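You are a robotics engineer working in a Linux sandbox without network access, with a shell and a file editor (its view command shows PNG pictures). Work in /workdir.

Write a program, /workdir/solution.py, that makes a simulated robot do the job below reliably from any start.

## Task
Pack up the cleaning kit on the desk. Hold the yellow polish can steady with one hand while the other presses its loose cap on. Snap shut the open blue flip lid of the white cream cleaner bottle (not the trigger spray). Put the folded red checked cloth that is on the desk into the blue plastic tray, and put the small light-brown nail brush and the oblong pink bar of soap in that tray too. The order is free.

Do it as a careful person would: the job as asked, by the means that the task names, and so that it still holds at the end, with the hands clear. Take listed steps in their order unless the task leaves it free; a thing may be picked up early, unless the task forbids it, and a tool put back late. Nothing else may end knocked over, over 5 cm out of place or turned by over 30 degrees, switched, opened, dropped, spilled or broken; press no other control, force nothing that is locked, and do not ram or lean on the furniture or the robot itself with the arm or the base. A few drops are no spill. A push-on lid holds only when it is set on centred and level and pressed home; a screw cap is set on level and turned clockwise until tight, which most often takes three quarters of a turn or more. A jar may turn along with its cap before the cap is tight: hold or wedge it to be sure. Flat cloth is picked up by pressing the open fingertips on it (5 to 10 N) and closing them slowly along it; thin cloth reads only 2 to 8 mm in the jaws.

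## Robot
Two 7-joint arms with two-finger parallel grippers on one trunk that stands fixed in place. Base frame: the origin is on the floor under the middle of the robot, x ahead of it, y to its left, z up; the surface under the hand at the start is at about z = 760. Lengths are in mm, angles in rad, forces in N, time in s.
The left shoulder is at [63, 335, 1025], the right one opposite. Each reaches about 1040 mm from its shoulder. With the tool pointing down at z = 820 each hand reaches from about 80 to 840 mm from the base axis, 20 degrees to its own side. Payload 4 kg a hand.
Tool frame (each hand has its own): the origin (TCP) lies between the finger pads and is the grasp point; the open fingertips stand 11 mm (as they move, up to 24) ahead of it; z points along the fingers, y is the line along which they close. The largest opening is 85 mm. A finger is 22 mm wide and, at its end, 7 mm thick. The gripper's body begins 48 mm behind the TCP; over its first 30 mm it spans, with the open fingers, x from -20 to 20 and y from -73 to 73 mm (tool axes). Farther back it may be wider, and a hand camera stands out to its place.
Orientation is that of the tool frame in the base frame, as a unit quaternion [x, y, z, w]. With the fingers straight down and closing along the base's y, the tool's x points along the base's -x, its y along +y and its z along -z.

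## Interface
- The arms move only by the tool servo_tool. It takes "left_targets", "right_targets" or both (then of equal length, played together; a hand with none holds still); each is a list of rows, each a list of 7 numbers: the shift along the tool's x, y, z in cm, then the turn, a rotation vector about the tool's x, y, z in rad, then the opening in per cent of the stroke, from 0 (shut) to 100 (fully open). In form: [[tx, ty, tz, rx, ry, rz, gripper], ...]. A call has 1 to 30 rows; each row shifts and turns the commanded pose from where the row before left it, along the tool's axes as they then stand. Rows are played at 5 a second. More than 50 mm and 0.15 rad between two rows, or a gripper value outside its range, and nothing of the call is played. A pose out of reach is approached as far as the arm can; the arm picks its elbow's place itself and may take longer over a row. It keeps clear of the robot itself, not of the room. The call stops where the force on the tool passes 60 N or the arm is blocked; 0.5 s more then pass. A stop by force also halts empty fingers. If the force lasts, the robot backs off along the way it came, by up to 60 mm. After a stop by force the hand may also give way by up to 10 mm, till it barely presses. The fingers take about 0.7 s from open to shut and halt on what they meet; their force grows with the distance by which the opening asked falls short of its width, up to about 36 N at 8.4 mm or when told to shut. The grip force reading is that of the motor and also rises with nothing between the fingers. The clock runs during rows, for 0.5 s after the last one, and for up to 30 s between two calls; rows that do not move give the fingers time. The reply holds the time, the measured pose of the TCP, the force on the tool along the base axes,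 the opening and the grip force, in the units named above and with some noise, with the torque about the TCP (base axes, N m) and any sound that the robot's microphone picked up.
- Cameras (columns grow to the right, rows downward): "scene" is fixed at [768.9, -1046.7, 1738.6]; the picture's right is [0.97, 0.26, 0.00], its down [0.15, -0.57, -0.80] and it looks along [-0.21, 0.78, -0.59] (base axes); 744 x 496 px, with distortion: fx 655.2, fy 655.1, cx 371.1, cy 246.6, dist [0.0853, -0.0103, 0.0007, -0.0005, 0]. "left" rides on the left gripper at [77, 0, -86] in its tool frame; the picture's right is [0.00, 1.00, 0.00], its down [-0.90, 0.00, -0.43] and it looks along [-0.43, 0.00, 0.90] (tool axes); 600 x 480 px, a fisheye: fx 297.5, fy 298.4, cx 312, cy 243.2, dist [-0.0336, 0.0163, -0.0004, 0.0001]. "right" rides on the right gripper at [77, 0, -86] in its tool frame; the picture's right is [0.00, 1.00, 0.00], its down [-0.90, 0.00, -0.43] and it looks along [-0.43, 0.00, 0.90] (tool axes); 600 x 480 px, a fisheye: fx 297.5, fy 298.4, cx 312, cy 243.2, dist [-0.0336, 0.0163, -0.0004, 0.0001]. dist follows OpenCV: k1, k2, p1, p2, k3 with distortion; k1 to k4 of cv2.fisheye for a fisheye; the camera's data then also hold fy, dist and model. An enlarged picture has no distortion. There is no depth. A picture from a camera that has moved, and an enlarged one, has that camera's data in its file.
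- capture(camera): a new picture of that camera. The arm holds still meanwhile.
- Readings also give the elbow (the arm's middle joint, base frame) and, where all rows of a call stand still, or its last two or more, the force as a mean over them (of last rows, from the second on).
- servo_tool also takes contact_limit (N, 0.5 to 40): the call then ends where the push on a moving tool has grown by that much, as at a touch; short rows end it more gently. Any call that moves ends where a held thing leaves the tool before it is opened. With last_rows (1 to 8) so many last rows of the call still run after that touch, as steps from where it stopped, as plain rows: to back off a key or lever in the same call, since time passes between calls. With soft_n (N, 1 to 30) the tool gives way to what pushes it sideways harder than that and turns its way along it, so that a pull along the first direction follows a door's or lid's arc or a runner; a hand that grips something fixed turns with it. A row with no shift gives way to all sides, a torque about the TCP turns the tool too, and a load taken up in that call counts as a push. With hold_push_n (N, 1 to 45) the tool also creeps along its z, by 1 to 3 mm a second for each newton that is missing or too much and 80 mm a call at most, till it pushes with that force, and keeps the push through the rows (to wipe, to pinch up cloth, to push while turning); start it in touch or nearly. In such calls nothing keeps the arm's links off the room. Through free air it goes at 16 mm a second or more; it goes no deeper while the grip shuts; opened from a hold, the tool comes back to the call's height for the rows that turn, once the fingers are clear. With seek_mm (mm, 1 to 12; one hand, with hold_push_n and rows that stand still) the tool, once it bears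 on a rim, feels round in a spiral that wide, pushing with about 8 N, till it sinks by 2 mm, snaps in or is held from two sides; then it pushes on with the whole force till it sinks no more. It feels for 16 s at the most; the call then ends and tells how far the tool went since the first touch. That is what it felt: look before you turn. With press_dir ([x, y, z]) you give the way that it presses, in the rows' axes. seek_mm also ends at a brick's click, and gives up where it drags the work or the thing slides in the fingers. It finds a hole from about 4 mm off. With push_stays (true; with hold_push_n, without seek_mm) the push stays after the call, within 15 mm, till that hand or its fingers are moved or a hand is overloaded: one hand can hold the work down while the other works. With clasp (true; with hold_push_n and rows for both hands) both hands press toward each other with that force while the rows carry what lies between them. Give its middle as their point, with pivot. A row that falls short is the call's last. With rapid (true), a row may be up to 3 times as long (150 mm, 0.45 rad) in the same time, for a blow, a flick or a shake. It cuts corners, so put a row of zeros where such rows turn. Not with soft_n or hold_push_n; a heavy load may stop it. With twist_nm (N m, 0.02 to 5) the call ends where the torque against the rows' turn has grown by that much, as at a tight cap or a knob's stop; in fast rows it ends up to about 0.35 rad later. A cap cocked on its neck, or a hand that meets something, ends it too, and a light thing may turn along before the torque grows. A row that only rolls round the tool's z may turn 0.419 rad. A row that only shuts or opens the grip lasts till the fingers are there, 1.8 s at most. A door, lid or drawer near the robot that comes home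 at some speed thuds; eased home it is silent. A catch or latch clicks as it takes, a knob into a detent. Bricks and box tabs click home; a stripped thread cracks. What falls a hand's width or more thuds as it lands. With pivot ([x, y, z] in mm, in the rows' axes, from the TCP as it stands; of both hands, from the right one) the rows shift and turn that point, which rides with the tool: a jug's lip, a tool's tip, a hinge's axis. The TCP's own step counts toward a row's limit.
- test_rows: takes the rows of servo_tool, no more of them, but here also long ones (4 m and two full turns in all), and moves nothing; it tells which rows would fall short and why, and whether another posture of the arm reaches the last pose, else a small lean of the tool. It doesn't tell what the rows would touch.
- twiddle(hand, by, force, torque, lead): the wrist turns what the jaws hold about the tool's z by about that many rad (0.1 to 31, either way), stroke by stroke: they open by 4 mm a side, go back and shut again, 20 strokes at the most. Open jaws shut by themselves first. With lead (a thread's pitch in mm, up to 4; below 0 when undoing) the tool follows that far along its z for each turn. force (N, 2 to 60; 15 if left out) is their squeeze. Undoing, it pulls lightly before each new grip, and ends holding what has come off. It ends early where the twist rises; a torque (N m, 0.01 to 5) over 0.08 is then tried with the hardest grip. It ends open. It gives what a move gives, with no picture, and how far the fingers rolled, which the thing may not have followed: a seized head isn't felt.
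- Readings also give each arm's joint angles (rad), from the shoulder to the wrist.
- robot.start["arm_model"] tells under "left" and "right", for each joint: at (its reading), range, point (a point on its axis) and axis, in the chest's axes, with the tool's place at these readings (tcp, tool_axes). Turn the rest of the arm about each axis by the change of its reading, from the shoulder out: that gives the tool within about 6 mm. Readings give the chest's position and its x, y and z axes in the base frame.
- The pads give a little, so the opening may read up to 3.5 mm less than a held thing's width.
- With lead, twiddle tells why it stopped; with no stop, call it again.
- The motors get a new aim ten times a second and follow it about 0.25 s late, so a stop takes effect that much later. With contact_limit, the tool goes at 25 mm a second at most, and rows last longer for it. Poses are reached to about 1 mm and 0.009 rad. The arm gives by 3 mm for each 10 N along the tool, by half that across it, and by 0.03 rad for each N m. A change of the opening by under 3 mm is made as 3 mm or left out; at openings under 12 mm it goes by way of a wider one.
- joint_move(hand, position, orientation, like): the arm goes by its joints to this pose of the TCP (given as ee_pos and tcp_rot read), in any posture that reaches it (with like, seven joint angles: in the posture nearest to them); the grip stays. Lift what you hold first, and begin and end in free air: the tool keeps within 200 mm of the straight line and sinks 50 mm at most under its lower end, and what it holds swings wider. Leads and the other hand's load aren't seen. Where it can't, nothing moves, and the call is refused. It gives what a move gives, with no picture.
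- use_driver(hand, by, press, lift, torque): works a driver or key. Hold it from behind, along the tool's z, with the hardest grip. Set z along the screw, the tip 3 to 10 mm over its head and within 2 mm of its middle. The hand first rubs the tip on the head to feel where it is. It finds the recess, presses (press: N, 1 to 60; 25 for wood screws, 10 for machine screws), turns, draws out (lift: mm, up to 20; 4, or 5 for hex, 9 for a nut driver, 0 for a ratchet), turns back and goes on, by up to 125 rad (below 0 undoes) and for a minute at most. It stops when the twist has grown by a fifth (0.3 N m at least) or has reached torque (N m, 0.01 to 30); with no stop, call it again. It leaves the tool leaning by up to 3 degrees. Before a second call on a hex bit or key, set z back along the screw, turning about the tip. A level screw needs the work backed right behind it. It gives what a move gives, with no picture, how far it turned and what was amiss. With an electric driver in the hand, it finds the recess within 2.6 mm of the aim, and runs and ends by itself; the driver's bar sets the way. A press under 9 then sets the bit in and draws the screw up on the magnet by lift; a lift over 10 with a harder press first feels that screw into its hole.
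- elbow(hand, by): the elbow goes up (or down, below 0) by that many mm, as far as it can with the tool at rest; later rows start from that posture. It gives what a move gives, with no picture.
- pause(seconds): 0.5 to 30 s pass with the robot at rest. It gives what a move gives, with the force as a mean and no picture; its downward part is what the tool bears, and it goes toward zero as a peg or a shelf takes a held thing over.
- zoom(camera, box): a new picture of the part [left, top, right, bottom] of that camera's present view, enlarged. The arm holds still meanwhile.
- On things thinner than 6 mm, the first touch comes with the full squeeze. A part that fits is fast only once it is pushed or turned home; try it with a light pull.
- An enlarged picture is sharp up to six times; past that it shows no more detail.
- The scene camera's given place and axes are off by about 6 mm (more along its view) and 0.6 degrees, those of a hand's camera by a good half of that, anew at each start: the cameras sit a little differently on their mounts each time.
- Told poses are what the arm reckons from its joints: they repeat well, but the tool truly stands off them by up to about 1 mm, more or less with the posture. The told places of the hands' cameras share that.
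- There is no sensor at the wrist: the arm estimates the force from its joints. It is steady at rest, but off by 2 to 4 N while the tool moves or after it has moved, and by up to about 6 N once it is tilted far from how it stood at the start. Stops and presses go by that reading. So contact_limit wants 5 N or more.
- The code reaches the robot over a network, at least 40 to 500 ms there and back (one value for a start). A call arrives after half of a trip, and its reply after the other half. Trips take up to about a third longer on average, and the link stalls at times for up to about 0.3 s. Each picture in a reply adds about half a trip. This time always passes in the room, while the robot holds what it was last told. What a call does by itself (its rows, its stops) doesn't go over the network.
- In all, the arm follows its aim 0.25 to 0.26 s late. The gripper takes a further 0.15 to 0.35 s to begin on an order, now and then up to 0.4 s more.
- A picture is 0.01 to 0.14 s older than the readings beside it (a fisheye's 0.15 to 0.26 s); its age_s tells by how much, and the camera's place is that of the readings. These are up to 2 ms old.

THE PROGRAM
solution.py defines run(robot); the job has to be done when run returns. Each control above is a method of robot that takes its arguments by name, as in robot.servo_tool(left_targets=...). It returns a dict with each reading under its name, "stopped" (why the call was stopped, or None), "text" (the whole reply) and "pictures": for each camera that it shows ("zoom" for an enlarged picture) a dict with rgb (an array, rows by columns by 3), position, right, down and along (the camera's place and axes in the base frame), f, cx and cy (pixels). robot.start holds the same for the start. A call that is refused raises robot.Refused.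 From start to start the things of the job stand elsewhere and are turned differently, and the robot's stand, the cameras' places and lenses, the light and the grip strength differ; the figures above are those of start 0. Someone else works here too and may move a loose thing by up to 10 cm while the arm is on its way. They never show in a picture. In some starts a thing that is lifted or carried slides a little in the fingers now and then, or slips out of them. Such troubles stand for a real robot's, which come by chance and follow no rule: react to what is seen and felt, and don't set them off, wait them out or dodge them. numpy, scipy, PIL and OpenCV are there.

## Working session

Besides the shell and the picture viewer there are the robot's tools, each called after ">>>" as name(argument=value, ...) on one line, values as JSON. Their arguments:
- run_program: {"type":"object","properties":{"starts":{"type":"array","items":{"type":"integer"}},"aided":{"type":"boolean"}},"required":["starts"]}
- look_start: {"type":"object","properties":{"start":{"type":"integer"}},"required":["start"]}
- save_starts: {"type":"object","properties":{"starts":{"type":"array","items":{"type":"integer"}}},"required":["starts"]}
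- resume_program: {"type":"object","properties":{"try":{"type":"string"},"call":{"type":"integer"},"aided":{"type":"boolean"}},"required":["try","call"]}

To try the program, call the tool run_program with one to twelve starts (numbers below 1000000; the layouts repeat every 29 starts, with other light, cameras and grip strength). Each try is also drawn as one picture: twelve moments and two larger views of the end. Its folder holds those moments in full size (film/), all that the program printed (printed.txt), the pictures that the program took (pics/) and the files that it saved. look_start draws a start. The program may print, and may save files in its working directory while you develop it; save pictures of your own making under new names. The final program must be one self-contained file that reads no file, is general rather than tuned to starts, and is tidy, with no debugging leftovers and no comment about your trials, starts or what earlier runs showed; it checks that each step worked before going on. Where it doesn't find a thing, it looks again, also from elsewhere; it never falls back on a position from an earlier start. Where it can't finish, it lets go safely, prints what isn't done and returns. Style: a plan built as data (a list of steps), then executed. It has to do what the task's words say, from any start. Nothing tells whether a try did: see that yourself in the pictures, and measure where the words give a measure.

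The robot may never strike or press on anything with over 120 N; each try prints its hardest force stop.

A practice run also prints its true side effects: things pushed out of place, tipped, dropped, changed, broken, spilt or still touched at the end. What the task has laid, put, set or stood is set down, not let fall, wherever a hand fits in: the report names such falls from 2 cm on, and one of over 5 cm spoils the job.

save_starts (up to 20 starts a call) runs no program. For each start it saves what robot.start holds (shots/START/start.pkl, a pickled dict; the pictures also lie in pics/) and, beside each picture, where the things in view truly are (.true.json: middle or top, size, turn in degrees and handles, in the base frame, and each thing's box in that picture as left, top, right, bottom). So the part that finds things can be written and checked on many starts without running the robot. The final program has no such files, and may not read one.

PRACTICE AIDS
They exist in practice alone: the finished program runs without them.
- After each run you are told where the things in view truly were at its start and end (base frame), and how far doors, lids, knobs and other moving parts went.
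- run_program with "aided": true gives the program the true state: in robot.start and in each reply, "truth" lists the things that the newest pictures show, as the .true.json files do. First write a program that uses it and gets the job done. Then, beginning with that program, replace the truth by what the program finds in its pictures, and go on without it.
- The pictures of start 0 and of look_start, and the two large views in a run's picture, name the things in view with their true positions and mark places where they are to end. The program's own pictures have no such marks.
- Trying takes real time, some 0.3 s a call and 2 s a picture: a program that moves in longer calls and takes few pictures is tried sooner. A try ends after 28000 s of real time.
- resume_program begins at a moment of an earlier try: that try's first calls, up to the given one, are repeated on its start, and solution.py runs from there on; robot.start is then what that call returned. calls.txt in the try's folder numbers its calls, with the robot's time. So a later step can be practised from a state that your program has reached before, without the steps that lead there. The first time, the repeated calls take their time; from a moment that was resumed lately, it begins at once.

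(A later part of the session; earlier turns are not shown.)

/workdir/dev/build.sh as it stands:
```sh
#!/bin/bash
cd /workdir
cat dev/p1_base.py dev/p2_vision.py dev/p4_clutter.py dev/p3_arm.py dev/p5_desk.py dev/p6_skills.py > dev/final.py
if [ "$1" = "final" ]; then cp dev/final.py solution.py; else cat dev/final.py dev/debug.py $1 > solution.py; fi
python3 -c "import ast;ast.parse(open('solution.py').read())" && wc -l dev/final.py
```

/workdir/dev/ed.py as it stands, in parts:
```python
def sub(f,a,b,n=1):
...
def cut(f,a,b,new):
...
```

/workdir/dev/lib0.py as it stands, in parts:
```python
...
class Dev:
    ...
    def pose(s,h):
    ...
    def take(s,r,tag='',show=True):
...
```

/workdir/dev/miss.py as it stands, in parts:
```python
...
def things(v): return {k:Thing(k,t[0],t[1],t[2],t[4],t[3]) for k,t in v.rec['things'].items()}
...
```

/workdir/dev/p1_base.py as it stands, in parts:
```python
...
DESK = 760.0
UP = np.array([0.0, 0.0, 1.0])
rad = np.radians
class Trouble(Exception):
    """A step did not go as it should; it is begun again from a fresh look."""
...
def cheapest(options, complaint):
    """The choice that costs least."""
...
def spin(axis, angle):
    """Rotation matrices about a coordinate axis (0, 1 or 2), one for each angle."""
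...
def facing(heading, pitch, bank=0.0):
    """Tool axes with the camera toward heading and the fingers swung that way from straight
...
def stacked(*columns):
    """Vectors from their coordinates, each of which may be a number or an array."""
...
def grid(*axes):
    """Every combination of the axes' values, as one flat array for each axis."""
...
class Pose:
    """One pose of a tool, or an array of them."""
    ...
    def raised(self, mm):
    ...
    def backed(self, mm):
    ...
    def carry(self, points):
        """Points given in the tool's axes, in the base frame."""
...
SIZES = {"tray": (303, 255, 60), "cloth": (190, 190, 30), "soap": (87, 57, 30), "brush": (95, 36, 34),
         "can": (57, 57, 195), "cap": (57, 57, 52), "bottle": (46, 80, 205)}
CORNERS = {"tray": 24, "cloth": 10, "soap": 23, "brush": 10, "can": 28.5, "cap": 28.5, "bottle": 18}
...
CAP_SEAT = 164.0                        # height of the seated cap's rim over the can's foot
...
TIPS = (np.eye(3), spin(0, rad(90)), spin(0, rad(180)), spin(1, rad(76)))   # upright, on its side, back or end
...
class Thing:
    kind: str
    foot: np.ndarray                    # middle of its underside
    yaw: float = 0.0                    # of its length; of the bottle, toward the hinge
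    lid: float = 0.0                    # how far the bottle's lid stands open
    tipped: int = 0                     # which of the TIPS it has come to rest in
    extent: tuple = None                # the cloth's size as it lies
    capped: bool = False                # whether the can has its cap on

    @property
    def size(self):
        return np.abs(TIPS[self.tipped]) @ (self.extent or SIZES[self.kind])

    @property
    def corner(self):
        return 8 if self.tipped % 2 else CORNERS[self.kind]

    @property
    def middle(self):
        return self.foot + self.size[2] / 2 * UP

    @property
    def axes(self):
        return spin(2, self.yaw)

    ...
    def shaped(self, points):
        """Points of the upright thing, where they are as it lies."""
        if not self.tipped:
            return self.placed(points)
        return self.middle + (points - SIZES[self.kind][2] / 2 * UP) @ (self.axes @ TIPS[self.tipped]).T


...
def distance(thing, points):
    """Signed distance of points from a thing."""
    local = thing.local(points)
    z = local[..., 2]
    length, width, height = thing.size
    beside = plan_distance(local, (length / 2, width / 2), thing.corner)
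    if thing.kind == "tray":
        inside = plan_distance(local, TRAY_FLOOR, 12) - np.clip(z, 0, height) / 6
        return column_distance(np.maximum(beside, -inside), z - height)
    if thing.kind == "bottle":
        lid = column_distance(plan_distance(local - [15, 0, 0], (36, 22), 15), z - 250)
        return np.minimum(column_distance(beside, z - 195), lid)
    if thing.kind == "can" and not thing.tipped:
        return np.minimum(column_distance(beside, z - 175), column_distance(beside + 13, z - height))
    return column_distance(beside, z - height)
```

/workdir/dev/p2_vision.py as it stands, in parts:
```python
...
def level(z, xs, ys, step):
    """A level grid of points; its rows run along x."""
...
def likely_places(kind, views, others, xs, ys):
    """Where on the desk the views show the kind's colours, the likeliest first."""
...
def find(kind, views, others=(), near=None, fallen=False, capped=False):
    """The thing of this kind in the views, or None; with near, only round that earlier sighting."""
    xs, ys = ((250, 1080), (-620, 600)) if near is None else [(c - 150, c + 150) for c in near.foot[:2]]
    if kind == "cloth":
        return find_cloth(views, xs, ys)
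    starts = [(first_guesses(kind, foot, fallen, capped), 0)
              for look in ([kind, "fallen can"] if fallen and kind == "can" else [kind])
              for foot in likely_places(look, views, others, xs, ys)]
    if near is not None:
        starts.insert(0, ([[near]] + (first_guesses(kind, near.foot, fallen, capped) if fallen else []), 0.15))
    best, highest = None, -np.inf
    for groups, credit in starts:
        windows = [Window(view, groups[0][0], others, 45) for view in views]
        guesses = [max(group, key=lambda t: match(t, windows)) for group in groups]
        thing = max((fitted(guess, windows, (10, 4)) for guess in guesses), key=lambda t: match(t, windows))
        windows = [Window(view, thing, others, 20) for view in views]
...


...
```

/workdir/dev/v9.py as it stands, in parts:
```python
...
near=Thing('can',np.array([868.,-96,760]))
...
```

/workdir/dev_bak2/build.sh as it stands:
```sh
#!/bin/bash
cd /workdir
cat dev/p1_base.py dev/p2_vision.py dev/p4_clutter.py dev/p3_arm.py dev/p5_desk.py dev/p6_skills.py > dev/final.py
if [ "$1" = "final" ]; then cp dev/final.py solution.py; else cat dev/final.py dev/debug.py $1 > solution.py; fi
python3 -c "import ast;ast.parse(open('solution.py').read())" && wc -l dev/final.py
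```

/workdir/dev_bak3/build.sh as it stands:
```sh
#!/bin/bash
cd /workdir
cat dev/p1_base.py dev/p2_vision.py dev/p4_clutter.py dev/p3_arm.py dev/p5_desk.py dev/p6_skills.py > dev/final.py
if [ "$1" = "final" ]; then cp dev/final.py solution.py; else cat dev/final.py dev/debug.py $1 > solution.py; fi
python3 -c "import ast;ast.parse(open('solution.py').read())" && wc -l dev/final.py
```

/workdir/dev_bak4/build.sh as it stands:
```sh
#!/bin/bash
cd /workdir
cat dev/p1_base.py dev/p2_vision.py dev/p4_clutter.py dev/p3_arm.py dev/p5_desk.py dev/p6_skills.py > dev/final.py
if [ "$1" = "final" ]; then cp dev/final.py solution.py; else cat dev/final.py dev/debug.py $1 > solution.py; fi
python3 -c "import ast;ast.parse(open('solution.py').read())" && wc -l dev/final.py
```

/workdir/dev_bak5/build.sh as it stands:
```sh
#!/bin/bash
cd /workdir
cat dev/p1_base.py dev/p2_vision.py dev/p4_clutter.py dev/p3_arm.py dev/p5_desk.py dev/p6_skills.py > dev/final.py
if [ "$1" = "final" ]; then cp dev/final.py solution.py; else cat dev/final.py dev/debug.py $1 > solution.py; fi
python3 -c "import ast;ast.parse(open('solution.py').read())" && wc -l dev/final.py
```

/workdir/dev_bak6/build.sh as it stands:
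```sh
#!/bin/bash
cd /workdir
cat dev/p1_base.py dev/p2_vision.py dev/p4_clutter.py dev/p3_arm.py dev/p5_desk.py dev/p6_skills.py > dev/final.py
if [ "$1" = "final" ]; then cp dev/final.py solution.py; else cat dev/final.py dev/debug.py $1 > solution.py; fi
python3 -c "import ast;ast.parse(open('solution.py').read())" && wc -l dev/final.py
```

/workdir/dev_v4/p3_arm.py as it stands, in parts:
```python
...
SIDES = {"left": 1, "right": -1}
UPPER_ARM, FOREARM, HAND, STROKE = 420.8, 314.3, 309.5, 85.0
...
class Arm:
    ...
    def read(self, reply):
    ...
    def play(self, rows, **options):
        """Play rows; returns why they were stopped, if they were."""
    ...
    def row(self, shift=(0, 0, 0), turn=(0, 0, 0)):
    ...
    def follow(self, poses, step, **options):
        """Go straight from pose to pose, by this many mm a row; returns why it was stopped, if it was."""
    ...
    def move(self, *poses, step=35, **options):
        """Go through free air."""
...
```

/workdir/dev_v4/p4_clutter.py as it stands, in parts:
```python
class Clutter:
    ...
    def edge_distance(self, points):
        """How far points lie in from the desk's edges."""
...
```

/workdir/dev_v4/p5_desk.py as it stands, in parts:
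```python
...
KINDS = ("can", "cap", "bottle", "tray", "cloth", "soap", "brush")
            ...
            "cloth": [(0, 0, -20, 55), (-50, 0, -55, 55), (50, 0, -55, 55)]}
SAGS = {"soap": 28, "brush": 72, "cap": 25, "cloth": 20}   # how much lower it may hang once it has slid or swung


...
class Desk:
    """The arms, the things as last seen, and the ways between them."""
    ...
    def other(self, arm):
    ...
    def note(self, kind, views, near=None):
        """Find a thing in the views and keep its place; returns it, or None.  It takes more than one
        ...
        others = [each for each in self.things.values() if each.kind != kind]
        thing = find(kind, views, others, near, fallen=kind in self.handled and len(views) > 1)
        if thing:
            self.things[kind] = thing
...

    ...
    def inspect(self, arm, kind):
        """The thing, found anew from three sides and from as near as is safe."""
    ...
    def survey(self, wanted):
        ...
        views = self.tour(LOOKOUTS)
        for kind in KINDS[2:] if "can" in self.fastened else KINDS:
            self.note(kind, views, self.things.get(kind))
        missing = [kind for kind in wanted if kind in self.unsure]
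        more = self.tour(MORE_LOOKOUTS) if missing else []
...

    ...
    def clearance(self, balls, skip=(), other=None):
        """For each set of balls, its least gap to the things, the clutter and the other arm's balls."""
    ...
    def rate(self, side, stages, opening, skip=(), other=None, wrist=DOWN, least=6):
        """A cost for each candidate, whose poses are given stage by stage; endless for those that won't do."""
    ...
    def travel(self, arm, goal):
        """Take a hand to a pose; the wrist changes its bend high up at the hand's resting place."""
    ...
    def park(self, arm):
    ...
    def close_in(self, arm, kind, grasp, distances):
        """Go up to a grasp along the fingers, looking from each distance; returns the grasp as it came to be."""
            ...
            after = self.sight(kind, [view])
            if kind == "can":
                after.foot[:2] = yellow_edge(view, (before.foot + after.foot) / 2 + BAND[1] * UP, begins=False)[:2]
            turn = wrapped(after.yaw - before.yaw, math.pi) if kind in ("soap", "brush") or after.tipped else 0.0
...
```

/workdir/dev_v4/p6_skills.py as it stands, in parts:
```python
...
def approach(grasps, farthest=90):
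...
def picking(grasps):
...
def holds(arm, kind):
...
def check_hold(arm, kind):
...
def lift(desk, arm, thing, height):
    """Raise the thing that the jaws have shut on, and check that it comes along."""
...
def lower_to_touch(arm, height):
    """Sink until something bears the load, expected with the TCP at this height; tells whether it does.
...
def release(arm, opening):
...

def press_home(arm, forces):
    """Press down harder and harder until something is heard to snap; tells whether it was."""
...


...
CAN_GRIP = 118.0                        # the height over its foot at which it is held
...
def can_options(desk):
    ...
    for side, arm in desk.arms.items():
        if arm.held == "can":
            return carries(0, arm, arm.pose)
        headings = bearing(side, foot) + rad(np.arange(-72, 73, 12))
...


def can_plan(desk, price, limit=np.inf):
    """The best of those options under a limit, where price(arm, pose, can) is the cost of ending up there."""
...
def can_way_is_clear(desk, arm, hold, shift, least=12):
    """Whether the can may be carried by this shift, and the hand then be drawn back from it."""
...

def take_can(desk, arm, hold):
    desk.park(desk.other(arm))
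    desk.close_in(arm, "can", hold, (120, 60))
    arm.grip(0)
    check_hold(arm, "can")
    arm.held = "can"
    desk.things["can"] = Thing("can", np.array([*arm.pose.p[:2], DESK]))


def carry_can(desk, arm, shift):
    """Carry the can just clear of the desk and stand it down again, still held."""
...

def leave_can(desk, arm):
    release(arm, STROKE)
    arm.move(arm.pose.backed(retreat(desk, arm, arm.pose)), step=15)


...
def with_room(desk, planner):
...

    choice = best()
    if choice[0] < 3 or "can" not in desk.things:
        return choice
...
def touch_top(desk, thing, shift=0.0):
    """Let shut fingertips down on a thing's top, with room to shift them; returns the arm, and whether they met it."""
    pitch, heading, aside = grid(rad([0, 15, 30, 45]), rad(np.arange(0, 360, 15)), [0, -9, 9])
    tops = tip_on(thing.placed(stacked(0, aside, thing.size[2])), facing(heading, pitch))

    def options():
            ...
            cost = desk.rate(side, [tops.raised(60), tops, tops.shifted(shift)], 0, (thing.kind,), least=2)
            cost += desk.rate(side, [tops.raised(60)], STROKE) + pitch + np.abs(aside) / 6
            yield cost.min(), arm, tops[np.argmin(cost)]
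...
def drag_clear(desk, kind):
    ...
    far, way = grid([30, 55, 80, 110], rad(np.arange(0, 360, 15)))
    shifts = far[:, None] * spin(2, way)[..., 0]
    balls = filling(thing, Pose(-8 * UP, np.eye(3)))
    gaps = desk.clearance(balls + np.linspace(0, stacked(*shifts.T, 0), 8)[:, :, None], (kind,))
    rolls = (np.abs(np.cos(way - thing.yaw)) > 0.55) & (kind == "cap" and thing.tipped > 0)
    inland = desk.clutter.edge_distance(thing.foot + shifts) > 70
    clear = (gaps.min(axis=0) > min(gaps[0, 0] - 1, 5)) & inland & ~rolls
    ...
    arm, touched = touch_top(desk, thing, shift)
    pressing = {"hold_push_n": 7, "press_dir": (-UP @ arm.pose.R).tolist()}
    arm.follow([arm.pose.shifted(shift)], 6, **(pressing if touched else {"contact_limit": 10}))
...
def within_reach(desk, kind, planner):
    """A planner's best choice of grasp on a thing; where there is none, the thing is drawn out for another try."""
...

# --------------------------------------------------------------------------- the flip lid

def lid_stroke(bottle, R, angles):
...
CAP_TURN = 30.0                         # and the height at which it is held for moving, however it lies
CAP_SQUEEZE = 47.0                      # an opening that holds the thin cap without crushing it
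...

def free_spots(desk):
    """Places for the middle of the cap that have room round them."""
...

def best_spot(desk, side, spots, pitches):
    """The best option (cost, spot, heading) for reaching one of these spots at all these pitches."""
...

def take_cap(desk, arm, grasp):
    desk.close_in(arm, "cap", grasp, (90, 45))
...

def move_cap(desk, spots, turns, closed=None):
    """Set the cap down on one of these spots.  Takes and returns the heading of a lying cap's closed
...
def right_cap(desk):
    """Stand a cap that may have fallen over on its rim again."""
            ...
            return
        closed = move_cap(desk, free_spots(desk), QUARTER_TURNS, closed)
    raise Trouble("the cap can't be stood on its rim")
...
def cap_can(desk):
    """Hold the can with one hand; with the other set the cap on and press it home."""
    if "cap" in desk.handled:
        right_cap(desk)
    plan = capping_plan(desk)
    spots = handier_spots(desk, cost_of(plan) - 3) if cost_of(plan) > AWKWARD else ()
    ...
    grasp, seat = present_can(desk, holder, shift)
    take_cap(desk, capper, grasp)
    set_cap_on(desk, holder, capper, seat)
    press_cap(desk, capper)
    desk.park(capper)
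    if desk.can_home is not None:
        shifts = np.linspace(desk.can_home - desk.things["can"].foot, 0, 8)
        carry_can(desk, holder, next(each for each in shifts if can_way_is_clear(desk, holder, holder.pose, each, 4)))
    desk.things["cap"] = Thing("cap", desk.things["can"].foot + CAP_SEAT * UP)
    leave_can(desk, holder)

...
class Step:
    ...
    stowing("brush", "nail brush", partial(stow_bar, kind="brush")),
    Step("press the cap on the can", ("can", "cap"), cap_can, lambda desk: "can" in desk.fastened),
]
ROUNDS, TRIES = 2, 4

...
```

```bash
cd /workdir && python3 - <<'E'
exec(open('/workdir/dev/ed.py').read())
# things
sub('p1_base.py','''"can": (57, 57, 195), "cap": (57, 57, 52), "bottle": (46, 80, 205)}''','''"can": (57, 57, 195), "capped can": (57, 57, 216), "cap": (57, 57, 52), "bottle": (46, 80, 205)}''')
sub('p1_base.py','''    @property
    def size(self):
        return np.abs(TIPS[self.tipped]) @ (self.extent or SIZES[self.kind])
''','''    @property
    def upright_size(self):
        return self.extent or SIZES["capped can" if self.capped else self.kind]

    @property
    def size(self):
        return np.abs(TIPS[self.tipped]) @ self.upright_size
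''')
sub('p1_base.py','''(points - SIZES[self.kind][2] / 2 * UP)''','''(points - self.upright_size[2] / 2 * UP)''')
sub('p1_base.py','''    if thing.kind == "can" and not thing.tipped:''','''    if thing.kind == "can" and not (thing.tipped or thing.capped):''')
# vision
sub('p2_vision.py','''    xs, ys = ((250, 1080), (-620, 600)) if near is None else [(c - 150, c + 150) for c in near.foot[:2]]
''','''    looks, span = ([kind, "fallen can"], 260) if fallen and kind == "can" else ([kind], 150)
    xs, ys = ((250, 1080), (-620, 600)) if near is None else [(c - span, c + span) for c in near.foot[:2]]
''')
sub('p2_vision.py','''              for look in ([kind, "fallen can"] if fallen and kind == "can" else [kind])
              for foot in likely_places(look, views, others, xs, ys)]''','''              for look in looks for foot in likely_places(look, views, others, xs, ys)]''')
# desk
sub('p5_desk.py','''SAGS = {"soap": 28, "brush": 72, "cap": 25, "cloth": 20}   # how much lower it may hang once it has slid or swung
''','''# How much lower it may hang once it has slid or swung.
SAGS = {"soap": 28, "brush": 72, "cap": 25, "can": 25, "cloth": 20}
''')
sub('p5_desk.py','''        thing = find(kind, views, others, near, fallen=kind in self.handled and len(views) > 1)
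''','''        thing = find(kind, views, others, near, fallen=kind in self.handled and len(views) > 1,
                     capped=kind == "can" and "can" in self.fastened)
''')
sub('p5_desk.py','''        for kind in KINDS[2:] if "can" in self.fastened else KINDS:
            self.note(kind, views, self.things.get(kind))
''','''        settled = ("can", "cap") if "can" in self.fastened else ()
        for kind in KINDS:
            if kind in wanted or kind not in settled:
                self.note(kind, views, self.things.get(kind))
''')
sub('p5_desk.py','''            if kind == "can":
''','''            if kind == "can" and not after.tipped:
''')
# skills
F='p6_skills.py'
sub(F,'''def press_home(arm, forces):''','''def take(desk, arm, kind, grasp, opening):
    desk.close_in(arm, kind, grasp, (90, 45))
    arm.grip(opening)
    lift(desk, arm, desk.things[kind], 45)


def transfer(desk, arm, kind, grasp, opening, goal):
    """Take a thing by this grasp, set it down on the desk with the tool at another pose, and draw back."""
    desk.park(desk.other(arm))
    take(desk, arm, kind, grasp, opening)
    desk.travel(arm, goal.raised(45))
    lower_to_touch(arm, goal.p[2] + 3)
    check_hold(arm, kind)
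    release(arm, STROKE)
    arm.move(arm.pose.backed(90), step=15)


def free_spots(desk, kind, height, room):
    """Points at this height over the desk that have this much room round them for a thing."""
    spots = level(DESK + height, (420, 860), (-400, 420), 40).reshape(-1, 3)
    gaps = desk.clearance(stacked(*spots.T, 0)[:, None], (kind,))
    return spots[(gaps > room) & (desk.clutter.edge_distance(spots) > 90)]


def press_home(arm, forces):''')
cut(F,'def free_spots(desk):','def best_spot','''def cap_spots(desk):
    return free_spots(desk, "cap", CAP_TURN, 75)


''')
sub(F,'free_spots(desk),','cap_spots(desk),',0)
cut(F,'def take_cap(','def move_cap','')
sub(F,'''    desk.park(desk.other(arm))
    take_cap(desk, arm, grasp)
    desk.travel(arm, goal.raised(45))
    lower_to_touch(arm, goal.p[2] + 3)
    check_hold(arm, "cap")
    release(arm, STROKE)
    arm.move(arm.pose.backed(90), step=15)
''','''    transfer(desk, arm, "cap", grasp, CAP_SQUEEZE, goal)
''')
sub(F,'''    take_cap(desk, capper, grasp)
''','''    take(desk, capper, "cap", grasp, CAP_SQUEEZE)
''')
sub(F,'''    desk.things["can"] = Thing("can", np.array([*arm.pose.p[:2], DESK]))
''','''    note_can(desk, arm)
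''',0)
sub(F,'''def take_can(desk, arm, hold):''','''def note_can(desk, arm):
    desk.things["can"] = Thing("can", np.array([*arm.pose.p[:2], DESK]), capped="can" in desk.fastened)


def take_can(desk, arm, hold):''')
sub(F,'''def leave_can(desk, arm):
    release(arm, STROKE)
''','''def carry_can_home(desk, arm):
    """Carry the held can straight back toward where it first stood, as far as the way is clear."""
    if desk.can_home is not None:
        shifts = np.linspace(desk.can_home - desk.things["can"].foot, 0, 8)
        carry_can(desk, arm, next(each for each in shifts if can_way_is_clear(desk, arm, arm.pose, each, 4)))


def leave_can(desk, arm):
    """Let go and draw back.  A can that has left the fingers may have fallen, and has to be looked for."""
    note_can(desk, arm)
    if not holds(arm, "can"):
        desk.unsure.add("can")
        desk.handled.add("can")
    release(arm, STROKE)
''')
sub(F,'''    if desk.can_home is not None:
        shifts = np.linspace(desk.can_home - desk.things["can"].foot, 0, 8)
        carry_can(desk, holder, next(each for each in shifts if can_way_is_clear(desk, holder, holder.pose, each, 4)))
    desk.things["cap"] = Thing("cap", desk.things["can"].foot + CAP_SEAT * UP)
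''','''    carry_can_home(desk, holder)
''')
sub(F,'''    if choice[0] < 3 or "can" not in desk.things:''','''    if choice[0] < 3 or "can" not in desk.things or desk.things["can"].tipped:''')
sub(F,'''    pitch, heading, aside = grid(rad([0, 15, 30, 45]), rad(np.arange(0, 360, 15)), [0, -9, 9])
''','''    asides = [0, -55, 70] if thing.kind == "can" else [0, -9, 9]
    pitch, heading, aside = grid(rad([0, 15, 30, 45]), rad(np.arange(0, 360, 15)), asides)
''')
sub(F,'''pitch + np.abs(aside) / 6''','''pitch + 1.5 * np.abs(aside) / max(asides)''')
sub(F,'''    shifts = far[:, None] * spin(2, way)[..., 0]
''','''    shifts = far[:, None] * spin(2, thing.yaw + way)[..., 0]
''')
sub(F,'''    rolls = (np.abs(np.cos(way - thing.yaw)) > 0.55) & (kind == "cap" and thing.tipped > 0)
''','''    rolls = (np.abs(np.cos(way)) > {"cap": 0.55, "can": 0.1}.get(kind, 1)) & (thing.tipped > 0)
''')
sub(F,'''{"hold_push_n": 7, "press_dir"''','''{"hold_push_n": 12 if kind == "can" else 7, "press_dir"''')
sub(F,'''# --------------------------------------------------------------------------- the flip lid
''','''# --------------------------------------------------------------------------- a can that has slipped from the fingers

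def can_grips(can):
    """Grasps from above on the lying can, in its own axes, and a price for each.  Only over its top end
    is there room for the hand to lean toward its camera."""
    heading, pitch, bank, along = grid([-90, 90], [-45, -30, 0, 15, 30, 45], [-24, -12, 0, 12, 24], [70, CAN_GRIP])
    points = stacked(0, can.size[1] / 2 - along, 0) - 9 * facing(rad(heading), 0, rad(bank))[..., 2]
    fits = (pitch >= 0) | ((heading < 0) & (along == CAN_GRIP))
    grips = Pose(points @ TIPS[1], TIPS[1].T @ facing(rad(heading), rad(pitch), rad(bank)))
    return grips[fits], ((bank / 16) ** 2 + (along < CAN_GRIP))[fits]


def gripping(grips, cans):
    """The tool's poses for these grasps, one row for each of these cans."""
    frames = Pose(np.array([can.middle for can in cans]), np.array([can.axes @ TIPS[can.tipped] for can in cans]))
    return Pose(frames.carry(grips.p), frames.R[:, None] @ grips.R)


def fallen_can_moves(desk):
    """Options (cost, arm, grasp, last pose, the can as it will be) for standing the fallen can up or,
    at a higher cost, for laying it down where that can be done."""
    can, spots = desk.things["can"], free_spots(desk, "can", 30, 120) - 30 * UP
    if not len(spots):
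        raise Trouble("there is no room to stand the can up")
    grips, price = can_grips(can)
    grasps = gripping(grips, [can])[0]
    ends = [[replace(can, foot=spot, yaw=yaw, tipped=tipped) for spot in spots for yaw in rad(np.arange(0, 360, 30))]
            for tipped in (0, 1)]
    goals = [gripping(grips, cans) for cans in ends]
    costs = {side: [desk.rate(side, approach(poses), STROKE, ("can",)) for poses in goals] for side in SIDES}
    afterward = np.min([lying + standing.min(axis=0) for standing, lying in costs.values()], axis=(0, 2))
    for side, arm in desk.arms.items():
        taking = price + desk.rate(side, picking(grasps), STROKE, ("can",))
        for cans, poses, setting, rest in zip(ends, goals, costs[side], (0, 10 + afterward[:, None])):
            way = np.linalg.norm(poses.p - grasps.p, axis=-1) / 150 + np.linalg.norm(poses.R - grasps.R, axis=(2, 3))
            cost = taking + way + setting + rest
            end, grip = np.unravel_index(np.argmin(cost), cost.shape)
            yield cost.min(), arm, grasps[grip], poses[end, grip], cans[end]


def right_can(desk):
    """Stand the can up again if it has fallen over."""
    for _ in range(3):
        if desk.things["can"].tipped:
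            arm, grasp, goal, can = within_reach(desk, "can", partial(fallen_can_moves, desk))
            transfer(desk, arm, "can", grasp, 0, goal)
            desk.things["can"] = can
            desk.inspect(arm, "can")
    if desk.things["can"].tipped:
        raise Trouble("the can can't be stood up")


def off_home(desk, can):
    return 0 if desk.can_home is None else np.linalg.norm(can.foot - desk.can_home)


def can_is_home(desk):
    return "can" not in desk.unsure and not desk.things["can"].tipped and off_home(desk, desk.things["can"]) < 40


def return_can(desk):
    """Stand the can up and carry it back toward where it first stood."""
    right_can(desk)
    limit = off_home(desk, desk.things["can"]) / 4
    if not can_is_home(desk):
        plan = can_plan(desk, lambda arm, pose, can: off_home(desk, can) / 4, limit)
        holder, hold, shift = cheapest([plan], "the can can't be brought nearer its place")
        take_can(desk, holder, hold)
        carry_can(desk, holder, shift)
        carry_can_home(desk, holder)
        leave_can(desk, holder)


# --------------------------------------------------------------------------- the flip lid
''')
sub(F,'''    if "cap" in desk.handled:
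        right_cap(desk)
    plan''','''    right_can(desk)
    if "cap" in desk.handled:
        right_cap(desk)
    plan''')
sub(F,'''    if arm.held == "can":
        leave_can(desk, arm)''','''    if arm.held == "can" and arm.load is None:
        leave_can(desk, arm)''')
sub(F,'''lambda desk: "can" in desk.fastened),
''','''lambda desk: "can" in desk.fastened),
    Step("leave the can standing in its place", ("can",), return_can, can_is_home),
''')
E
cat > dev/knock.py <<'E'

# ---- DEV: carry on from the moment of the fall in 048_start809
def _resume(home, capped=False, handled=("can", "cap")):
    global PLAN
    PLAN = [PLAN[0]] + PLAN[5:]
    init = Desk.__init__
    def _i(self, robot):
        init(self, robot); self.handled = set(handled); self.can_home = np.array([*home, DESK])
        if capped: self.fastened.add("can")
    Desk.__init__ = _i
E
(cat dev/knock.py; echo '_resume((929., -95.))') > dev/k1.py; dev/build.sh dev/k1.py; python3 dev/v9.py | head -12
```

```text
1924 dev/final.py
[[794.0, -380.0], [1010.0, -124.0], [842.0, -340.0]]
   195_right False (array([1039., -132.,  760.]), 1, -16, array([0.6, 4.1])) 3.6
   195_right True (array([1039., -132.,  760.]), 1, -16, array([0.6, 4.1])) 4.9
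[[1010.0, -124.0], [1058.0, -132.0], [834.0, -332.0]]
   206_right False (array([1039., -131.,  760.]), 1, -15, array([0.65, 2.4 ])) 3.8
   206_right True (array([1038., -132.,  760.]), 1, -16, array([0.66, 2.39])) 4.8
[[794.0, -380.0], [1010.0, -124.0], [850.0, -348.0]]
   217_right False (array([ 850., -397.,  760.]), 1, -52, array([0.56, 3.84])) 3.8
   217_right True (array([1039., -132.,  760.]), 1, -16, array([0.58, 4.11])) 4.8
[[1010.0, -124.0], [1058.0, -132.0], [794.0, -372.0], [850.0, -364.0], [810.0, -332.0]]
   211_right False (array([1039., -131.,  760.]), 1, -15, array([0.65, 2.03])) 2.5
   211_right True (array([1038., -132.,  760.]), 1, -16, array([0.65, 2.03])) 2.3
```

>>> resume_program(try="048_start809", call=161, aided=true)

```text
start 809: the program ran to its end; ended at 529 s after 61 calls; force stops 0; side effects: none; picture: runs/054_start809/film.png
truly, at the start (base frame, mm): furniture polish can middle [929.0, -95.0, 857.0], turned 93.0 degrees; cream cleaner flip lid middle [670.0, -230.0, 987.0], turned to 80.0 degrees (shut 0.0, open 150.0); checked cloth middle [568.0, 277.0, 765.0], its own corners [[665.0, 181.0, 761.0], [653.0, 181.0, 768.0], [668.0, 223.0, 766.0], [664.0, 198.0, 764.0]], 25% lying open; blue plastic tray middle [600.0, -55.0, 790.0], turned 89.0 degrees; nail brush middle [781.0, 121.0, 777.0], turned -179.0 degrees; bar of soap middle [797.0, 281.0, 775.0], turned -25.0 degrees
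truly, at the end (base frame, mm): furniture polish can middle [917.0, -95.0, 857.0], turned 96.0 degrees; cream cleaner flip lid middle [670.0, -250.0, 970.0], turned to -0.0 degrees (shut 0.0, open 150.0); checked cloth middle [541.0, -50.0, 780.0], its own corners [[532.0, -108.0, 765.0], [524.0, -104.0, 767.0], [492.0, -134.0, 765.0], [481.0, -86.0, 765.0]], 17% lying open; blue plastic tray middle [600.0, -55.0, 790.0], turned 89.0 degrees; nail brush middle [666.0, -115.0, 781.0], turned 134.0 degrees; bar of soap middle [678.0, -31.0, 779.0], turned -15.0 degrees; cream cleaner middle [670.0, -250.0, 863.0], turned 0.0 degrees
truly, parts that move: cream cleaner flip lid turns from 0 (shut) to 150 (open) degrees: 80 at the start, -0 to 80 on the way, -0 at the end; left desk drawer slides from 0 (shut) to 380 (open) mm: 0 at the start, 0 to 0 on the way, 0 at the end; spray bottle trigger turns from 0 (shut) to 20 (open) degrees: -0 at the start, -0 to -0 on the way, -0 at the end
All done.
```

```bash
cd /workdir && cp final_v4.py solution.py; cut -c1-170 runs/054_start809/log.txt | grep -v "^   NEAR" | head -48
```

```text
== carry_out look over the desk cpu0
#1 t386 r swing [440.3,-340,1130.2] [5,36] F[0,3,-2] w85.2 J[-0,2,-0.2,0.8,0.3]   
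#2 t391 l swing [439.6,120.4,1130.3] [-5,36] F[1,4,-1] w85.2 J[-0.1,1.8,0.5,0.9,-0.9]   
   mount right [-2.2,-1.2,7.7]
   mount left [-3.8,-1.2,7.4]
#5 t394 l 8 [640.7,300.5,1130.8] [0,28] F[-0,2,-1] w85.2 J[0.3,1.4,-0.1,1,0]   
#7 t398 r 9 [638.5,-140.1,1132.3] [5,28] F[-0,1,-2] w85.2 J[-0.3,1.2,0.3,1.1,-0.4]   
   see#8 can 4 [793,-96] 0  q0.69 err[5,0] z857 tilt0
   see#8 cap 4 [822,-358] 0  q0.87 err[3,2] z786 tilt0
   see#8 bottle 4 [671,-248] -85 lid0 q0.88 err[1,2] -175d z863 tilt0
   see#8 tray 4 [602,-53] -1  q0.89 err[2,2] 0d z790 tilt0
   see#8 cloth 4 [552,-46] 90  [180,140,30] err[11,4] z780 tiltNone
   see#8 soap 4 [681,-30] -19  q0.78 err[3,1] -4d z779 tilt0
   see#8 brush 4 [669,-114] 132  q0.76 err[3,1] -2d z781 tilt0
== carry_out press the cap on the can cpu9
#9 t408 l 6 [539.8,478.7,1128.8] [-5,14] F[-0,2,-1] w85.2 J[0.3,1.3,-0.2,1.4,0.6]   
#10 t411 r 6 [738.3,-233.4,1019] [18,27] F[0,1,-1] w85.2 J[-0.4,1.2,0.2,0.9,0.1]   
#12 t414 r 4 [703.8,-126,1017.9] [18,27] F[-0,3,-1] w85.2 J[-0.3,1.2,0.3,0.8,-0.2]   
#14 t416 r 4 [667.5,-15.1,1018.8] [18,27] F[-0,2,-1] w85.2 J[-0.3,1.2,0.4,0.9,-0.4]   
   see#15 can 3 [789,-93] 0  q0.66 err[1,3] z857 tilt0
#16 t423 r 16 [744.2,-470.1,899.3] [-2,12] F[1,2,-0] w85.2 J[-0.3,0.9,0.2,1.1,0.1]   
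#18 t426 r 5 [756.4,-393.7,898.6] [28,12] F[1,2,-0] w85.2 J[-0.4,0.8,0.2,1.2,0.5]   
#20 t429 r 10 [717.8,-238.6,1054.7] [-2,12] F[2,1,-1] w85.2 J[-0.2,0.7,0.2,1.5,-0.3]   
   see#21 cap 3 [821,-358] 0  q0.89 err[2,2] z786 tilt0
#22 t432 r 7 [818.4,-358.8,897.7] [15,30] F[0,2,-0] w85.2 J[-0.4,1.1,0.2,0.7,0.2]   
#23 t434 r 2 [818.4,-358.6,897.7] [15,30] F[1,2,-0] w0.0 J[-0.4,1.1,0.2,0.7,0.2]   
#24 t440 r 24 6 [819.4,-358.4,837.4] [15,30] F[-0,0,1] w0.0 J[-0.4,1.1,0.2,0.6,0.2] STOP r24 touch  
#25 t441 r 5 [819.3,-358.7,901.8] [15,30] F[0,1,-3] w0.0 J[-0.4,1.1,0.2,0.7,0.2]   
#26 t443 r 2 [819.2,-358.4,901] [15,30] F[1,2,-1] w85.2 J[-0.4,1.1,0.2,0.7,0.2]   
#27 t446 r 12 [539.3,-478.6,1131.3] [5,14] F[-1,0,-2] w85.2 J[-0.5,1.3,0.1,1.4,0.3]   
#28 t449 r swing [540.2,-480.4,1129.3] [5,14] F[0,-0,-1] w85.2 J[-0,1.3,-0.1,1.4,0.5]   
#29 t457 l swing [700.2,380.2,1129.7] [4,88] F[0,4,-1] w85.2 J[-0,2.2,0,-1,-0]   
#30 t461 l 15 [670.7,-79.2,888.1] [-6,85] F[-1,5,-1] w85.2 J[-0.2,1.7,-0.8,-1.4,0.4]   
   see#31 can 1 [807,-96] 0  q0.89 err[19,0] z857 tilt0
   edge can [790.6,-94.5,923] err [2.6,1.5,3]
#32 t465 l 13 14 [731,-87.7,882.1] [-6,85] F[-2,4,-1] w85.2 J[-0.2,1.5,-0.7,-1.2,0.4]   
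   see#33 can 1 [795,-97] 0  q0.90 err[7,-1] z857 tilt0
   edge can [786.4,-95.9,922] err [-1.6,0.1,2]
#34 t468 l 12 14 [786.5,-97.5,878.5] [-6,85] F[-2,4,-2] w85.2 J[-0.2,1.3,-0.7,-1.1,0.5]   
#35 t470 l 2 [786.3,-97.4,878.7] [-6,85] F[-1,5,-2] w56.4 J[-0.2,1.3,-0.7,-1.1,0.5]   
#36 t474 r 11 [787.5,-367.4,879.4] [15,22] F[2,1,-1] w85.2 J[-0,1.1,-0.1,0.8,0.5]   
   see#37 cap 1 [821,-359] 0  q0.89 err[2,1] z786 tilt0
#38 t477 r 10 14 [805.4,-364.1,834.6] [15,22] F[0,1,-1] w85.2 J[-0,1,-0.2,0.8,0.5]   
   see#39 cap 1 [821,-359] 0  q0.92 err[2,1] z786 tilt0
#40 t480 r 9 14 [820.4,-359.3,794.2] [15,22] F[1,0,-0] w85.2 J[-0,1,-0.2,0.7,0.4]   
#41 t482 r 2 [820.5,-359.3,794.8] [15,22] F[1,0,1] w52.8 J[-0,1,-0.2,0.7,0.4]   
#42 t483 r 3 [820.2,-359,838.8] [15,22] F[0,1,-2] w52.5 J[-0,0.9,-0.1,0.8,0.4]   [cap [-4,-0,8] t0]
#43 t487 r 15 [785,-96.2,1014.3] [15,22] F[1,2,0] w52.5 J[0.1,0.6,-0,1.2,-0]   [cap [-4,-0,7] t1]
```

```bash
cd /workdir; (cat dev/knock.py; cat <<'E'
_gr = get_ready
def _ready(desk):
    arm = desk.arms["left"]; arm.asked = 0; arm.grip(STROKE)
    arm.move(arm.pose.backed(60), arm.pose.backed(100).raised(230), step=20)
    _gr(desk)
PLAN[0].do = _ready
_resume((929., -95.))
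E
) > dev/k1.py; dev/build.sh dev/k1.py
```

```text
1924 dev/final.py
```

>>> resume_program(try="048_start809", call=156, aided=true)

```text
start 809: the program ran to its end; ended at 513 s after 63 calls; force stops 0; side effects: none; picture: runs/055_start809/film.png
truly, at the start (base frame, mm): furniture polish can middle [929.0, -95.0, 857.0], turned 93.0 degrees; cream cleaner flip lid middle [670.0, -230.0, 987.0], turned to 80.0 degrees (shut 0.0, open 150.0); checked cloth middle [568.0, 277.0, 765.0], its own corners [[665.0, 181.0, 761.0], [653.0, 181.0, 768.0], [668.0, 223.0, 766.0], [664.0, 198.0, 764.0]], 25% lying open; blue plastic tray middle [600.0, -55.0, 790.0], turned 89.0 degrees; nail brush middle [781.0, 121.0, 777.0], turned -179.0 degrees; bar of soap middle [797.0, 281.0, 775.0], turned -25.0 degrees
truly, at the end (base frame, mm): furniture polish can middle [930.0, -97.0, 857.0], turned 92.0 degrees; cream cleaner flip lid middle [670.0, -250.0, 970.0], turned to -0.0 degrees (shut 0.0, open 150.0); checked cloth middle [541.0, -50.0, 780.0], its own corners [[532.0, -108.0, 765.0], [524.0, -104.0, 767.0], [492.0, -134.0, 765.0], [481.0, -86.0, 765.0]], 17% lying open; blue plastic tray middle [600.0, -55.0, 790.0], turned 89.0 degrees; nail brush middle [666.0, -115.0, 781.0], turned 134.0 degrees; bar of soap middle [678.0, -31.0, 779.0], turned -15.0 degrees; cream cleaner middle [670.0, -250.0, 863.0], turned 0.0 degrees
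truly, parts that move: cream cleaner flip lid turns from 0 (shut) to 150 (open) degrees: 80 at the start, -0 to 80 on the way, -0 at the end; left desk drawer slides from 0 (shut) to 380 (open) mm: 0 at the start, 0 to 0 on the way, 0 at the end; spray bottle trigger turns from 0 (shut) to 20 (open) degrees: -0 at the start, -0 to -0 on the way, -0 at the end
All done.
```

```bash
cd /workdir && cp final_v4.py solution.py; cat > dev/cl.sh <<'E'
#!/bin/bash
# short log: only what concerns the can
grep -E "^==|TROUBLE|see#.* can|JUMP|NEAR|STOP|HEARD|\[can |Error|w5[5-8]\." $1/log.txt | sed -E 's/ J\[[^]]*\]//; s/furniture polish //' | cut -c1-150
E
chmod +x dev/cl.sh; dev/cl.sh runs/055_start809 | head -70
```

```text
== carry_out look over the desk cpu0
   see#10 can 4 [793,-94] 0  q0.70 err[5,2] z857 tilt0
== carry_out press the cap on the can cpu8
   see#23 can 3 [791,-95] 0  q0.64 err[3,1] z857 tilt0
#26 t424 r 23 6 [822.7,-358.3,837] [15,31] F[0,1,3] w0.0 STOP r23 touch  
   see#33 can 1 [797,-97] 0  q0.88 err[9,-1] z857 tilt0
   see#35 can 1 [795,-97] 0  q0.90 err[7,-1] z857 tilt0
#37 t455 l 2 [786.9,-96,877.9] [-6,85] F[-1,5,-1] w56.1   
#47 t473 r 2 [786.5,-96.7,995] [15,22] F[1,1,-0] w55.5   [cap [-4,-0,7] t0]
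#49 t474 r 1 [788.6,-95.9,993.7] [15,22] F[1,0,-0] w56.7   [cap [-4,-0,7] t0]
#51 t479 r 15 6 [789.2,-96,957.9] [15,22] F[1,2,-1] w56.7 STOP r15 touch  [cap [-5,-1,6] t0]
#52 t481 r 6 12 [789.5,-96.1,957.6] [15,22] F[1,1,12] w56.7   [cap [-4,-0,6] t1]
#53 t482 r 6 20 [789.3,-96.1,956.8] [15,23] F[-3,-1,19] w56.7  HEARD snap [cap [-4,1,6] t0]
   JUMP#57-58 lid [787,-97,950] [930,-96,956] -12.0 -12.0 0
#58 t495 l 16 [929.5,-95.6,884.6] [-6,85] F[-0,4,-5] w56.1   [can [-20,0,2] t0]
   NEAR#58 l can -56 ball27
   JUMP#58-59 lid [930,-96,956] [930,-97,950] -12.0 -12.0 0
#59 t497 l 6 6 [929.7,-96.1,877.9] [-6,85] F[0,4,-0] w56.1 STOP r6 touch  [can [-20,1,2] t0]
#60 t498 l 2 [929.7,-96.1,877.9] [-7,85] F[-0,4,-0] w85.2   [can [-21,1,2] t0]
== park left cpu17
== park right cpu18
```

```bash
cd /workdir; cat > dev/knock.py <<'E'

# ---- DEV: push the can over in the course of a carry
import random
_KNOCK = dict(left=1, capped=random.random() < .4)
_cc = carry_can
def carry_can(desk, arm, shift):
    if _KNOCK["left"] and _KNOCK["capped"] == ("can" in desk.fastened) and (shift.any() or not _KNOCK["capped"]):
        _KNOCK["left"] = 0
        if desk.can_home is None: desk.can_home = desk.things["can"].foot
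        _cc(desk, arm, shift * random.uniform(.15, .8))
        p = arm.pose
        arm.grip(STROKE); arm.move(p.backed(62), step=15); arm.grip(0)
        arm.follow([p.backed(5)], 20); arm.follow([p.backed(40)], 15); arm.play([arm.row()] * 8)
        raise Trouble(f"knocked over, capped={_KNOCK['capped']}")
    _cc(desk, arm, shift)
E
(cat dev/knock.py; cat <<'E'
_KNOCK["capped"] = False
PLAN = [PLAN[0]] + PLAN[5:]
E
) > dev/k1.py; dev/build.sh dev/k1.py
```

```text
1924 dev/final.py
```

>>> resume_program(try="048_start809", call=148, aided=true)

```text
start 809: the program ran to its end; ended at 968 s after 262 calls; force stops 0; side effects: polish was pushed out of place; sponge was pushed out of place; picture: runs/056_start809/film.png
truly, at the start (base frame, mm): furniture polish can middle [929.0, -95.0, 857.0], turned 93.0 degrees; cream cleaner flip lid middle [670.0, -230.0, 987.0], turned to 80.0 degrees (shut 0.0, open 150.0); checked cloth middle [568.0, 277.0, 765.0], its own corners [[665.0, 181.0, 761.0], [653.0, 181.0, 768.0], [668.0, 223.0, 766.0], [664.0, 198.0, 764.0]], 25% lying open; blue plastic tray middle [600.0, -55.0, 790.0], turned 89.0 degrees; nail brush middle [781.0, 121.0, 777.0], turned -179.0 degrees; bar of soap middle [797.0, 281.0, 775.0], turned -25.0 degrees
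truly, at the end (base frame, mm): furniture polish can middle [585.0, -250.0, 857.0], turned -171.0 degrees; cream cleaner flip lid middle [670.0, -250.0, 970.0], turned to -0.0 degrees (shut 0.0, open 150.0); checked cloth middle [541.0, -50.0, 780.0], its own corners [[532.0, -108.0, 765.0], [524.0, -104.0, 767.0], [492.0, -134.0, 765.0], [481.0, -86.0, 765.0]], 17% lying open; blue plastic tray middle [600.0, -55.0, 790.0], turned 89.0 degrees; nail brush middle [666.0, -115.0, 781.0], turned 134.0 degrees; bar of soap middle [678.0, -31.0, 779.0], turned -15.0 degrees; lid middle [585.0, -250.0, 950.0], turned -58.0 degrees; cream cleaner middle [670.0, -250.0, 863.0], turned 0.0 degrees
truly, parts that move: cream cleaner flip lid turns from 0 (shut) to 150 (open) degrees: 80 at the start, -0 to 80 on the way, -0 at the end; spray bottle trigger turns from 0 (shut) to 20 (open) degrees: -0 at the start, -0 to -0 on the way, -0 at the end; middle desk drawer slides from 0 (shut) to 380 (open) mm: 0 at the start, 0 to 0 on the way, 0 at the end; left desk drawer slides from 0 (shut) to 380 (open) mm: 0 at the start, 0 to 0 on the way, 0 at the end
#25 knocked over, capped=False
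#53 the can had to be drawn out first
#158 the can can't be brought nearer its place
#175 the can can't be brought nearer its place
#192 the can can't be brought nearer its place
#210 the can can't be brought nearer its place
#226 the can can't be brought nearer its place
#244 the can can't be brought nearer its place
#261 the can can't be brought nearer its place
Not done: leave the can standing in its place
```

```bash
cd /workdir && cp final_v4.py solution.py; dev/cl.sh runs/056_start809 | head -80
```

```text
== carry_out look over the desk cpu1
   see#8 can 4 [935,-94] 0  q0.76 err[6,1] z857 tilt0
== carry_out press the cap on the can cpu6
   see#13 can 1 [938,-99] 0  q0.86 err[9,-4] z857 tilt0
   see#15 can 1 [935,-98] 0  q0.88 err[6,-3] z857 tilt0
#17 t388 l 2 [928.5,-94.4,878.1] [-26,85] F[-2,6,-1] w56.1   
#18 t390 l 6 [885.4,-119.9,885.3] [-26,85] F[-1,4,-4] w56.1   [can [-22,1,3] t0]
#19 t392 l 6 6 [885.8,-120.5,880.2] [-26,85] F[-1,5,0] w56.1 STOP r5 touch  [can [-22,0,2] t0]
#20 t394 l 2 [885.8,-118.7,879.3] [-26,85] F[-1,5,-0] w85.2   [can [-22,2,3] t0]
#21 t396 l 5 [830.5,-93.8,888] [-26,85] F[-1,5,-1] w85.2   [can [-25,0,64] t0]
#22 t398 l 2 [829.7,-93.4,886.6] [-26,85] F[-0,5,-1] w0.0   [can [-24,0,65] t0]
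#23 t399 l 3 [881,-118.9,880.1] [-26,85] F[-1,4,-0] w0.0   [can [-65,-34,125] t81]
#24 t400 l 3 [850.9,-103.1,884.6] [-26,85] F[0,4,-1] w0.0   [can [-83,-115,145] t90]
#25 t403 l 8 [850.9,-103.3,884.4] [-26,85] F[-0,4,-0] w0.0   [can [-83,-115,145] t90]
TROUBLE knocked over, capped=False
== let_go right cpu8
== let_go left cpu8
#26 t404 l 2 [850.9,-103.2,884.3] [-26,85] F[-0,5,-0] w85.2   [can [-82,-115,145] t90]
== carry_out press the cap on the can cpu8
   see#39 can 4 [1028,-55] 78 tip1 q0.78 err[4,4] z789 tilt90
   see#46 can 3 [1027,-55] 79 tip1 q0.79 err[3,4] z789 tilt90
#49 t472 r 24 6 [949.5,-41.8,841.1] [15,45] F[0,1,-1] w0.0 STOP r24 touch  
   JUMP#49-50 can [1025,-60,788] [923,-36,788] -102.0 -101.0 90
TROUBLE the can had to be drawn out first
== let_go left cpu25
== let_go right cpu25
== carry_out press the cap on the can cpu25
   see#59 can 3 [923,-33] 78 tip1 q0.80 err[1,3] z788 tilt90
   see#62 can 1 [924,-35] 79 tip1 q0.79 err[2,1] z788 tilt90
   see#64 can 1 [924,-37] 79 tip1 q0.78 err[2,-1] z788 tilt90
   NEAR#65 l can 7 ball9
#66 t515 l 2 [896.7,-31.7,797.5] [-11,46] F[1,3,-1] w56.4   
   NEAR#66 l can 7 ball9
#67 t516 l 3 [896.1,-29.7,835.8] [-11,45] F[0,2,-4] w56.4   [can [12,1,26] t90]
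#68 t517 l 1 [897,-33.5,849.2] [-11,46] F[-1,2,-4] w56.4   [can [11,-0,25] t90]
#69 t526 l 30 [475.9,-305.7,842.4] [-30,45] F[-0,3,-4] w56.4   [can [7,0,29] t91]
#70 t530 l 18 6 [476.6,-306.2,802.9] [-30,46] F[-1,4,0] w56.4 STOP r17 touch  [can [7,-0,29] t90]
#71 t531 l 2 [476.5,-306.2,803] [-30,45] F[-0,3,1] w85.2   [can [8,-0,29] t90]
   see#78 can 3 [500,-320] 61 tip1 q0.82 err[1,-1] z788 tilt90
   see#81 can 1 [503,-321] 59 tip1 q0.78 err[4,-2] z788 tilt90
   see#83 can 1 [502,-322] 62 tip1 q0.76 err[3,-3] z788 tilt90
#85 t565 r 2 [520,-331.9,797.5] [-28,-30] F[1,-1,-1] w56.7   
#86 t566 r 3 [520,-331.7,842.7] [-28,-30] F[2,-1,-5] w56.7   [can [-17,0,21] t89]
#87 t570 r 16 [500.6,-310.5,923] [-90,60] F[0,2,-4] w56.7   [can [-17,-0,21] t1]
#88 t574 r 18 6 [500.1,-310.2,882.4] [-90,60] F[1,3,-4] w56.4 STOP r17 touch  [can [-16,0,21] t1]
#89 t576 r 2 [500.2,-310.3,882.5] [-90,60] F[1,4,-2] w84.9   [can [-17,-1,21] t0]
   see#96 can 3 [501,-318] 0  q0.73 err[-0,2] z857 tilt0
   see#102 can 1 [505,-326] 0  q0.84 err[4,-6] z857 tilt0
   see#104 can 1 [503,-324] 0  q0.86 err[2,-4] z857 tilt0
#106 t621 l 2 [500.4,-317.7,878.1] [-56,85] F[-1,4,0] w56.4   
#115 t639 r 3 [501.7,-317,994.4] [-30,12] F[1,1,0] w55.5   [cap [-4,-0,9] t0]
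#117 t640 r 1 [502.9,-320.8,995] [-30,12] F[-0,1,-0] w56.7   [cap [-4,0,8] t0]
#119 t644 r 15 6 [503.2,-320.3,959.7] [-30,12] F[0,2,0] w56.7 STOP r14 touch  [cap [-3,0,8] t0]
#120 t646 r 6 12 [503.3,-320.6,959.4] [-30,12] F[-2,2,12] w56.7   [cap [-3,0,8] t0]
#121 t648 r 6 20 [503.2,-320.4,958.2] [-30,12] F[-4,2,20] w56.7  HEARD snap [cap [-3,0,8] t0]
   JUMP#125-126 lid [501,-320,950] [562,-287,956] -58.0 -58.0 0
#126 t656 l 8 [561.3,-285.1,884.1] [-56,85] F[-2,4,-3] w56.4   [can [-20,0,4] t0]
   JUMP#126-127 lid [562,-287,956] [562,-288,950] -58.0 -58.0 0
#127 t658 l 6 6 [561.8,-285.7,877.4] [-56,85] F[-2,4,-1] w56.1 STOP r6 touch  [can [-19,1,4] t0]
#128 t660 l 2 [561.8,-284.7,876.6] [-56,85] F[-2,4,-0] w85.2   [can [-19,2,4] t0]
   NEAR#129 l tray 7 ball26
== carry_out leave the can standing in its place cpu53
   see#137 can 3 [562,-286] 0  q0.67 err[0,2] z857 tilt0
   see#141 can 1 [567,-289] 0  q0.80 err[5,-1] z857 tilt0
   see#143 can 1 [565,-289] 0  q0.78 err[3,-1] z857 tilt0
#145 t710 l 2 [562.1,-287.9,877.7] [-15,85] F[-2,5,-1] w56.4   
   JUMP#145-146 lid [562,-288,950] [585,-250,957] -58.0 -58.0 0
#146 t712 l 6 [584.7,-249.1,885.1] [-15,85] F[-0,4,-3] w56.4   [can [-20,1,2] t0]
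   JUMP#146-147 lid [585,-250,957] [585,-250,950] -58.0 -58.0 0
#147 t713 l 6 6 [584.8,-249.8,877.6] [-15,85] F[-0,4,-1] w56.4 STOP r6 touch  [can [-19,0,2] t0]
#148 t715 l 2 [584.8,-249.8,877.7] [-15,85] F[-1,4,-1] w85.2   [can [-21,0,2] t0]
== carry_out leave the can standing in its place cpu58
   see#158 can 3 [586,-248] 0  q0.65 err[0,2] z857 tilt0
TROUBLE the can can't be brought nearer its place
== let_go left cpu62
== let_go right cpu62
== carry_out leave the can standing in its place cpu62
   see#168 can 4 [586,-249] 0  q0.72 err[1,1] z857 tilt0
   see#175 can 3 [586,-248] 0  q0.66 err[0,2] z857 tilt0
TROUBLE the can can't be brought nearer its place
```

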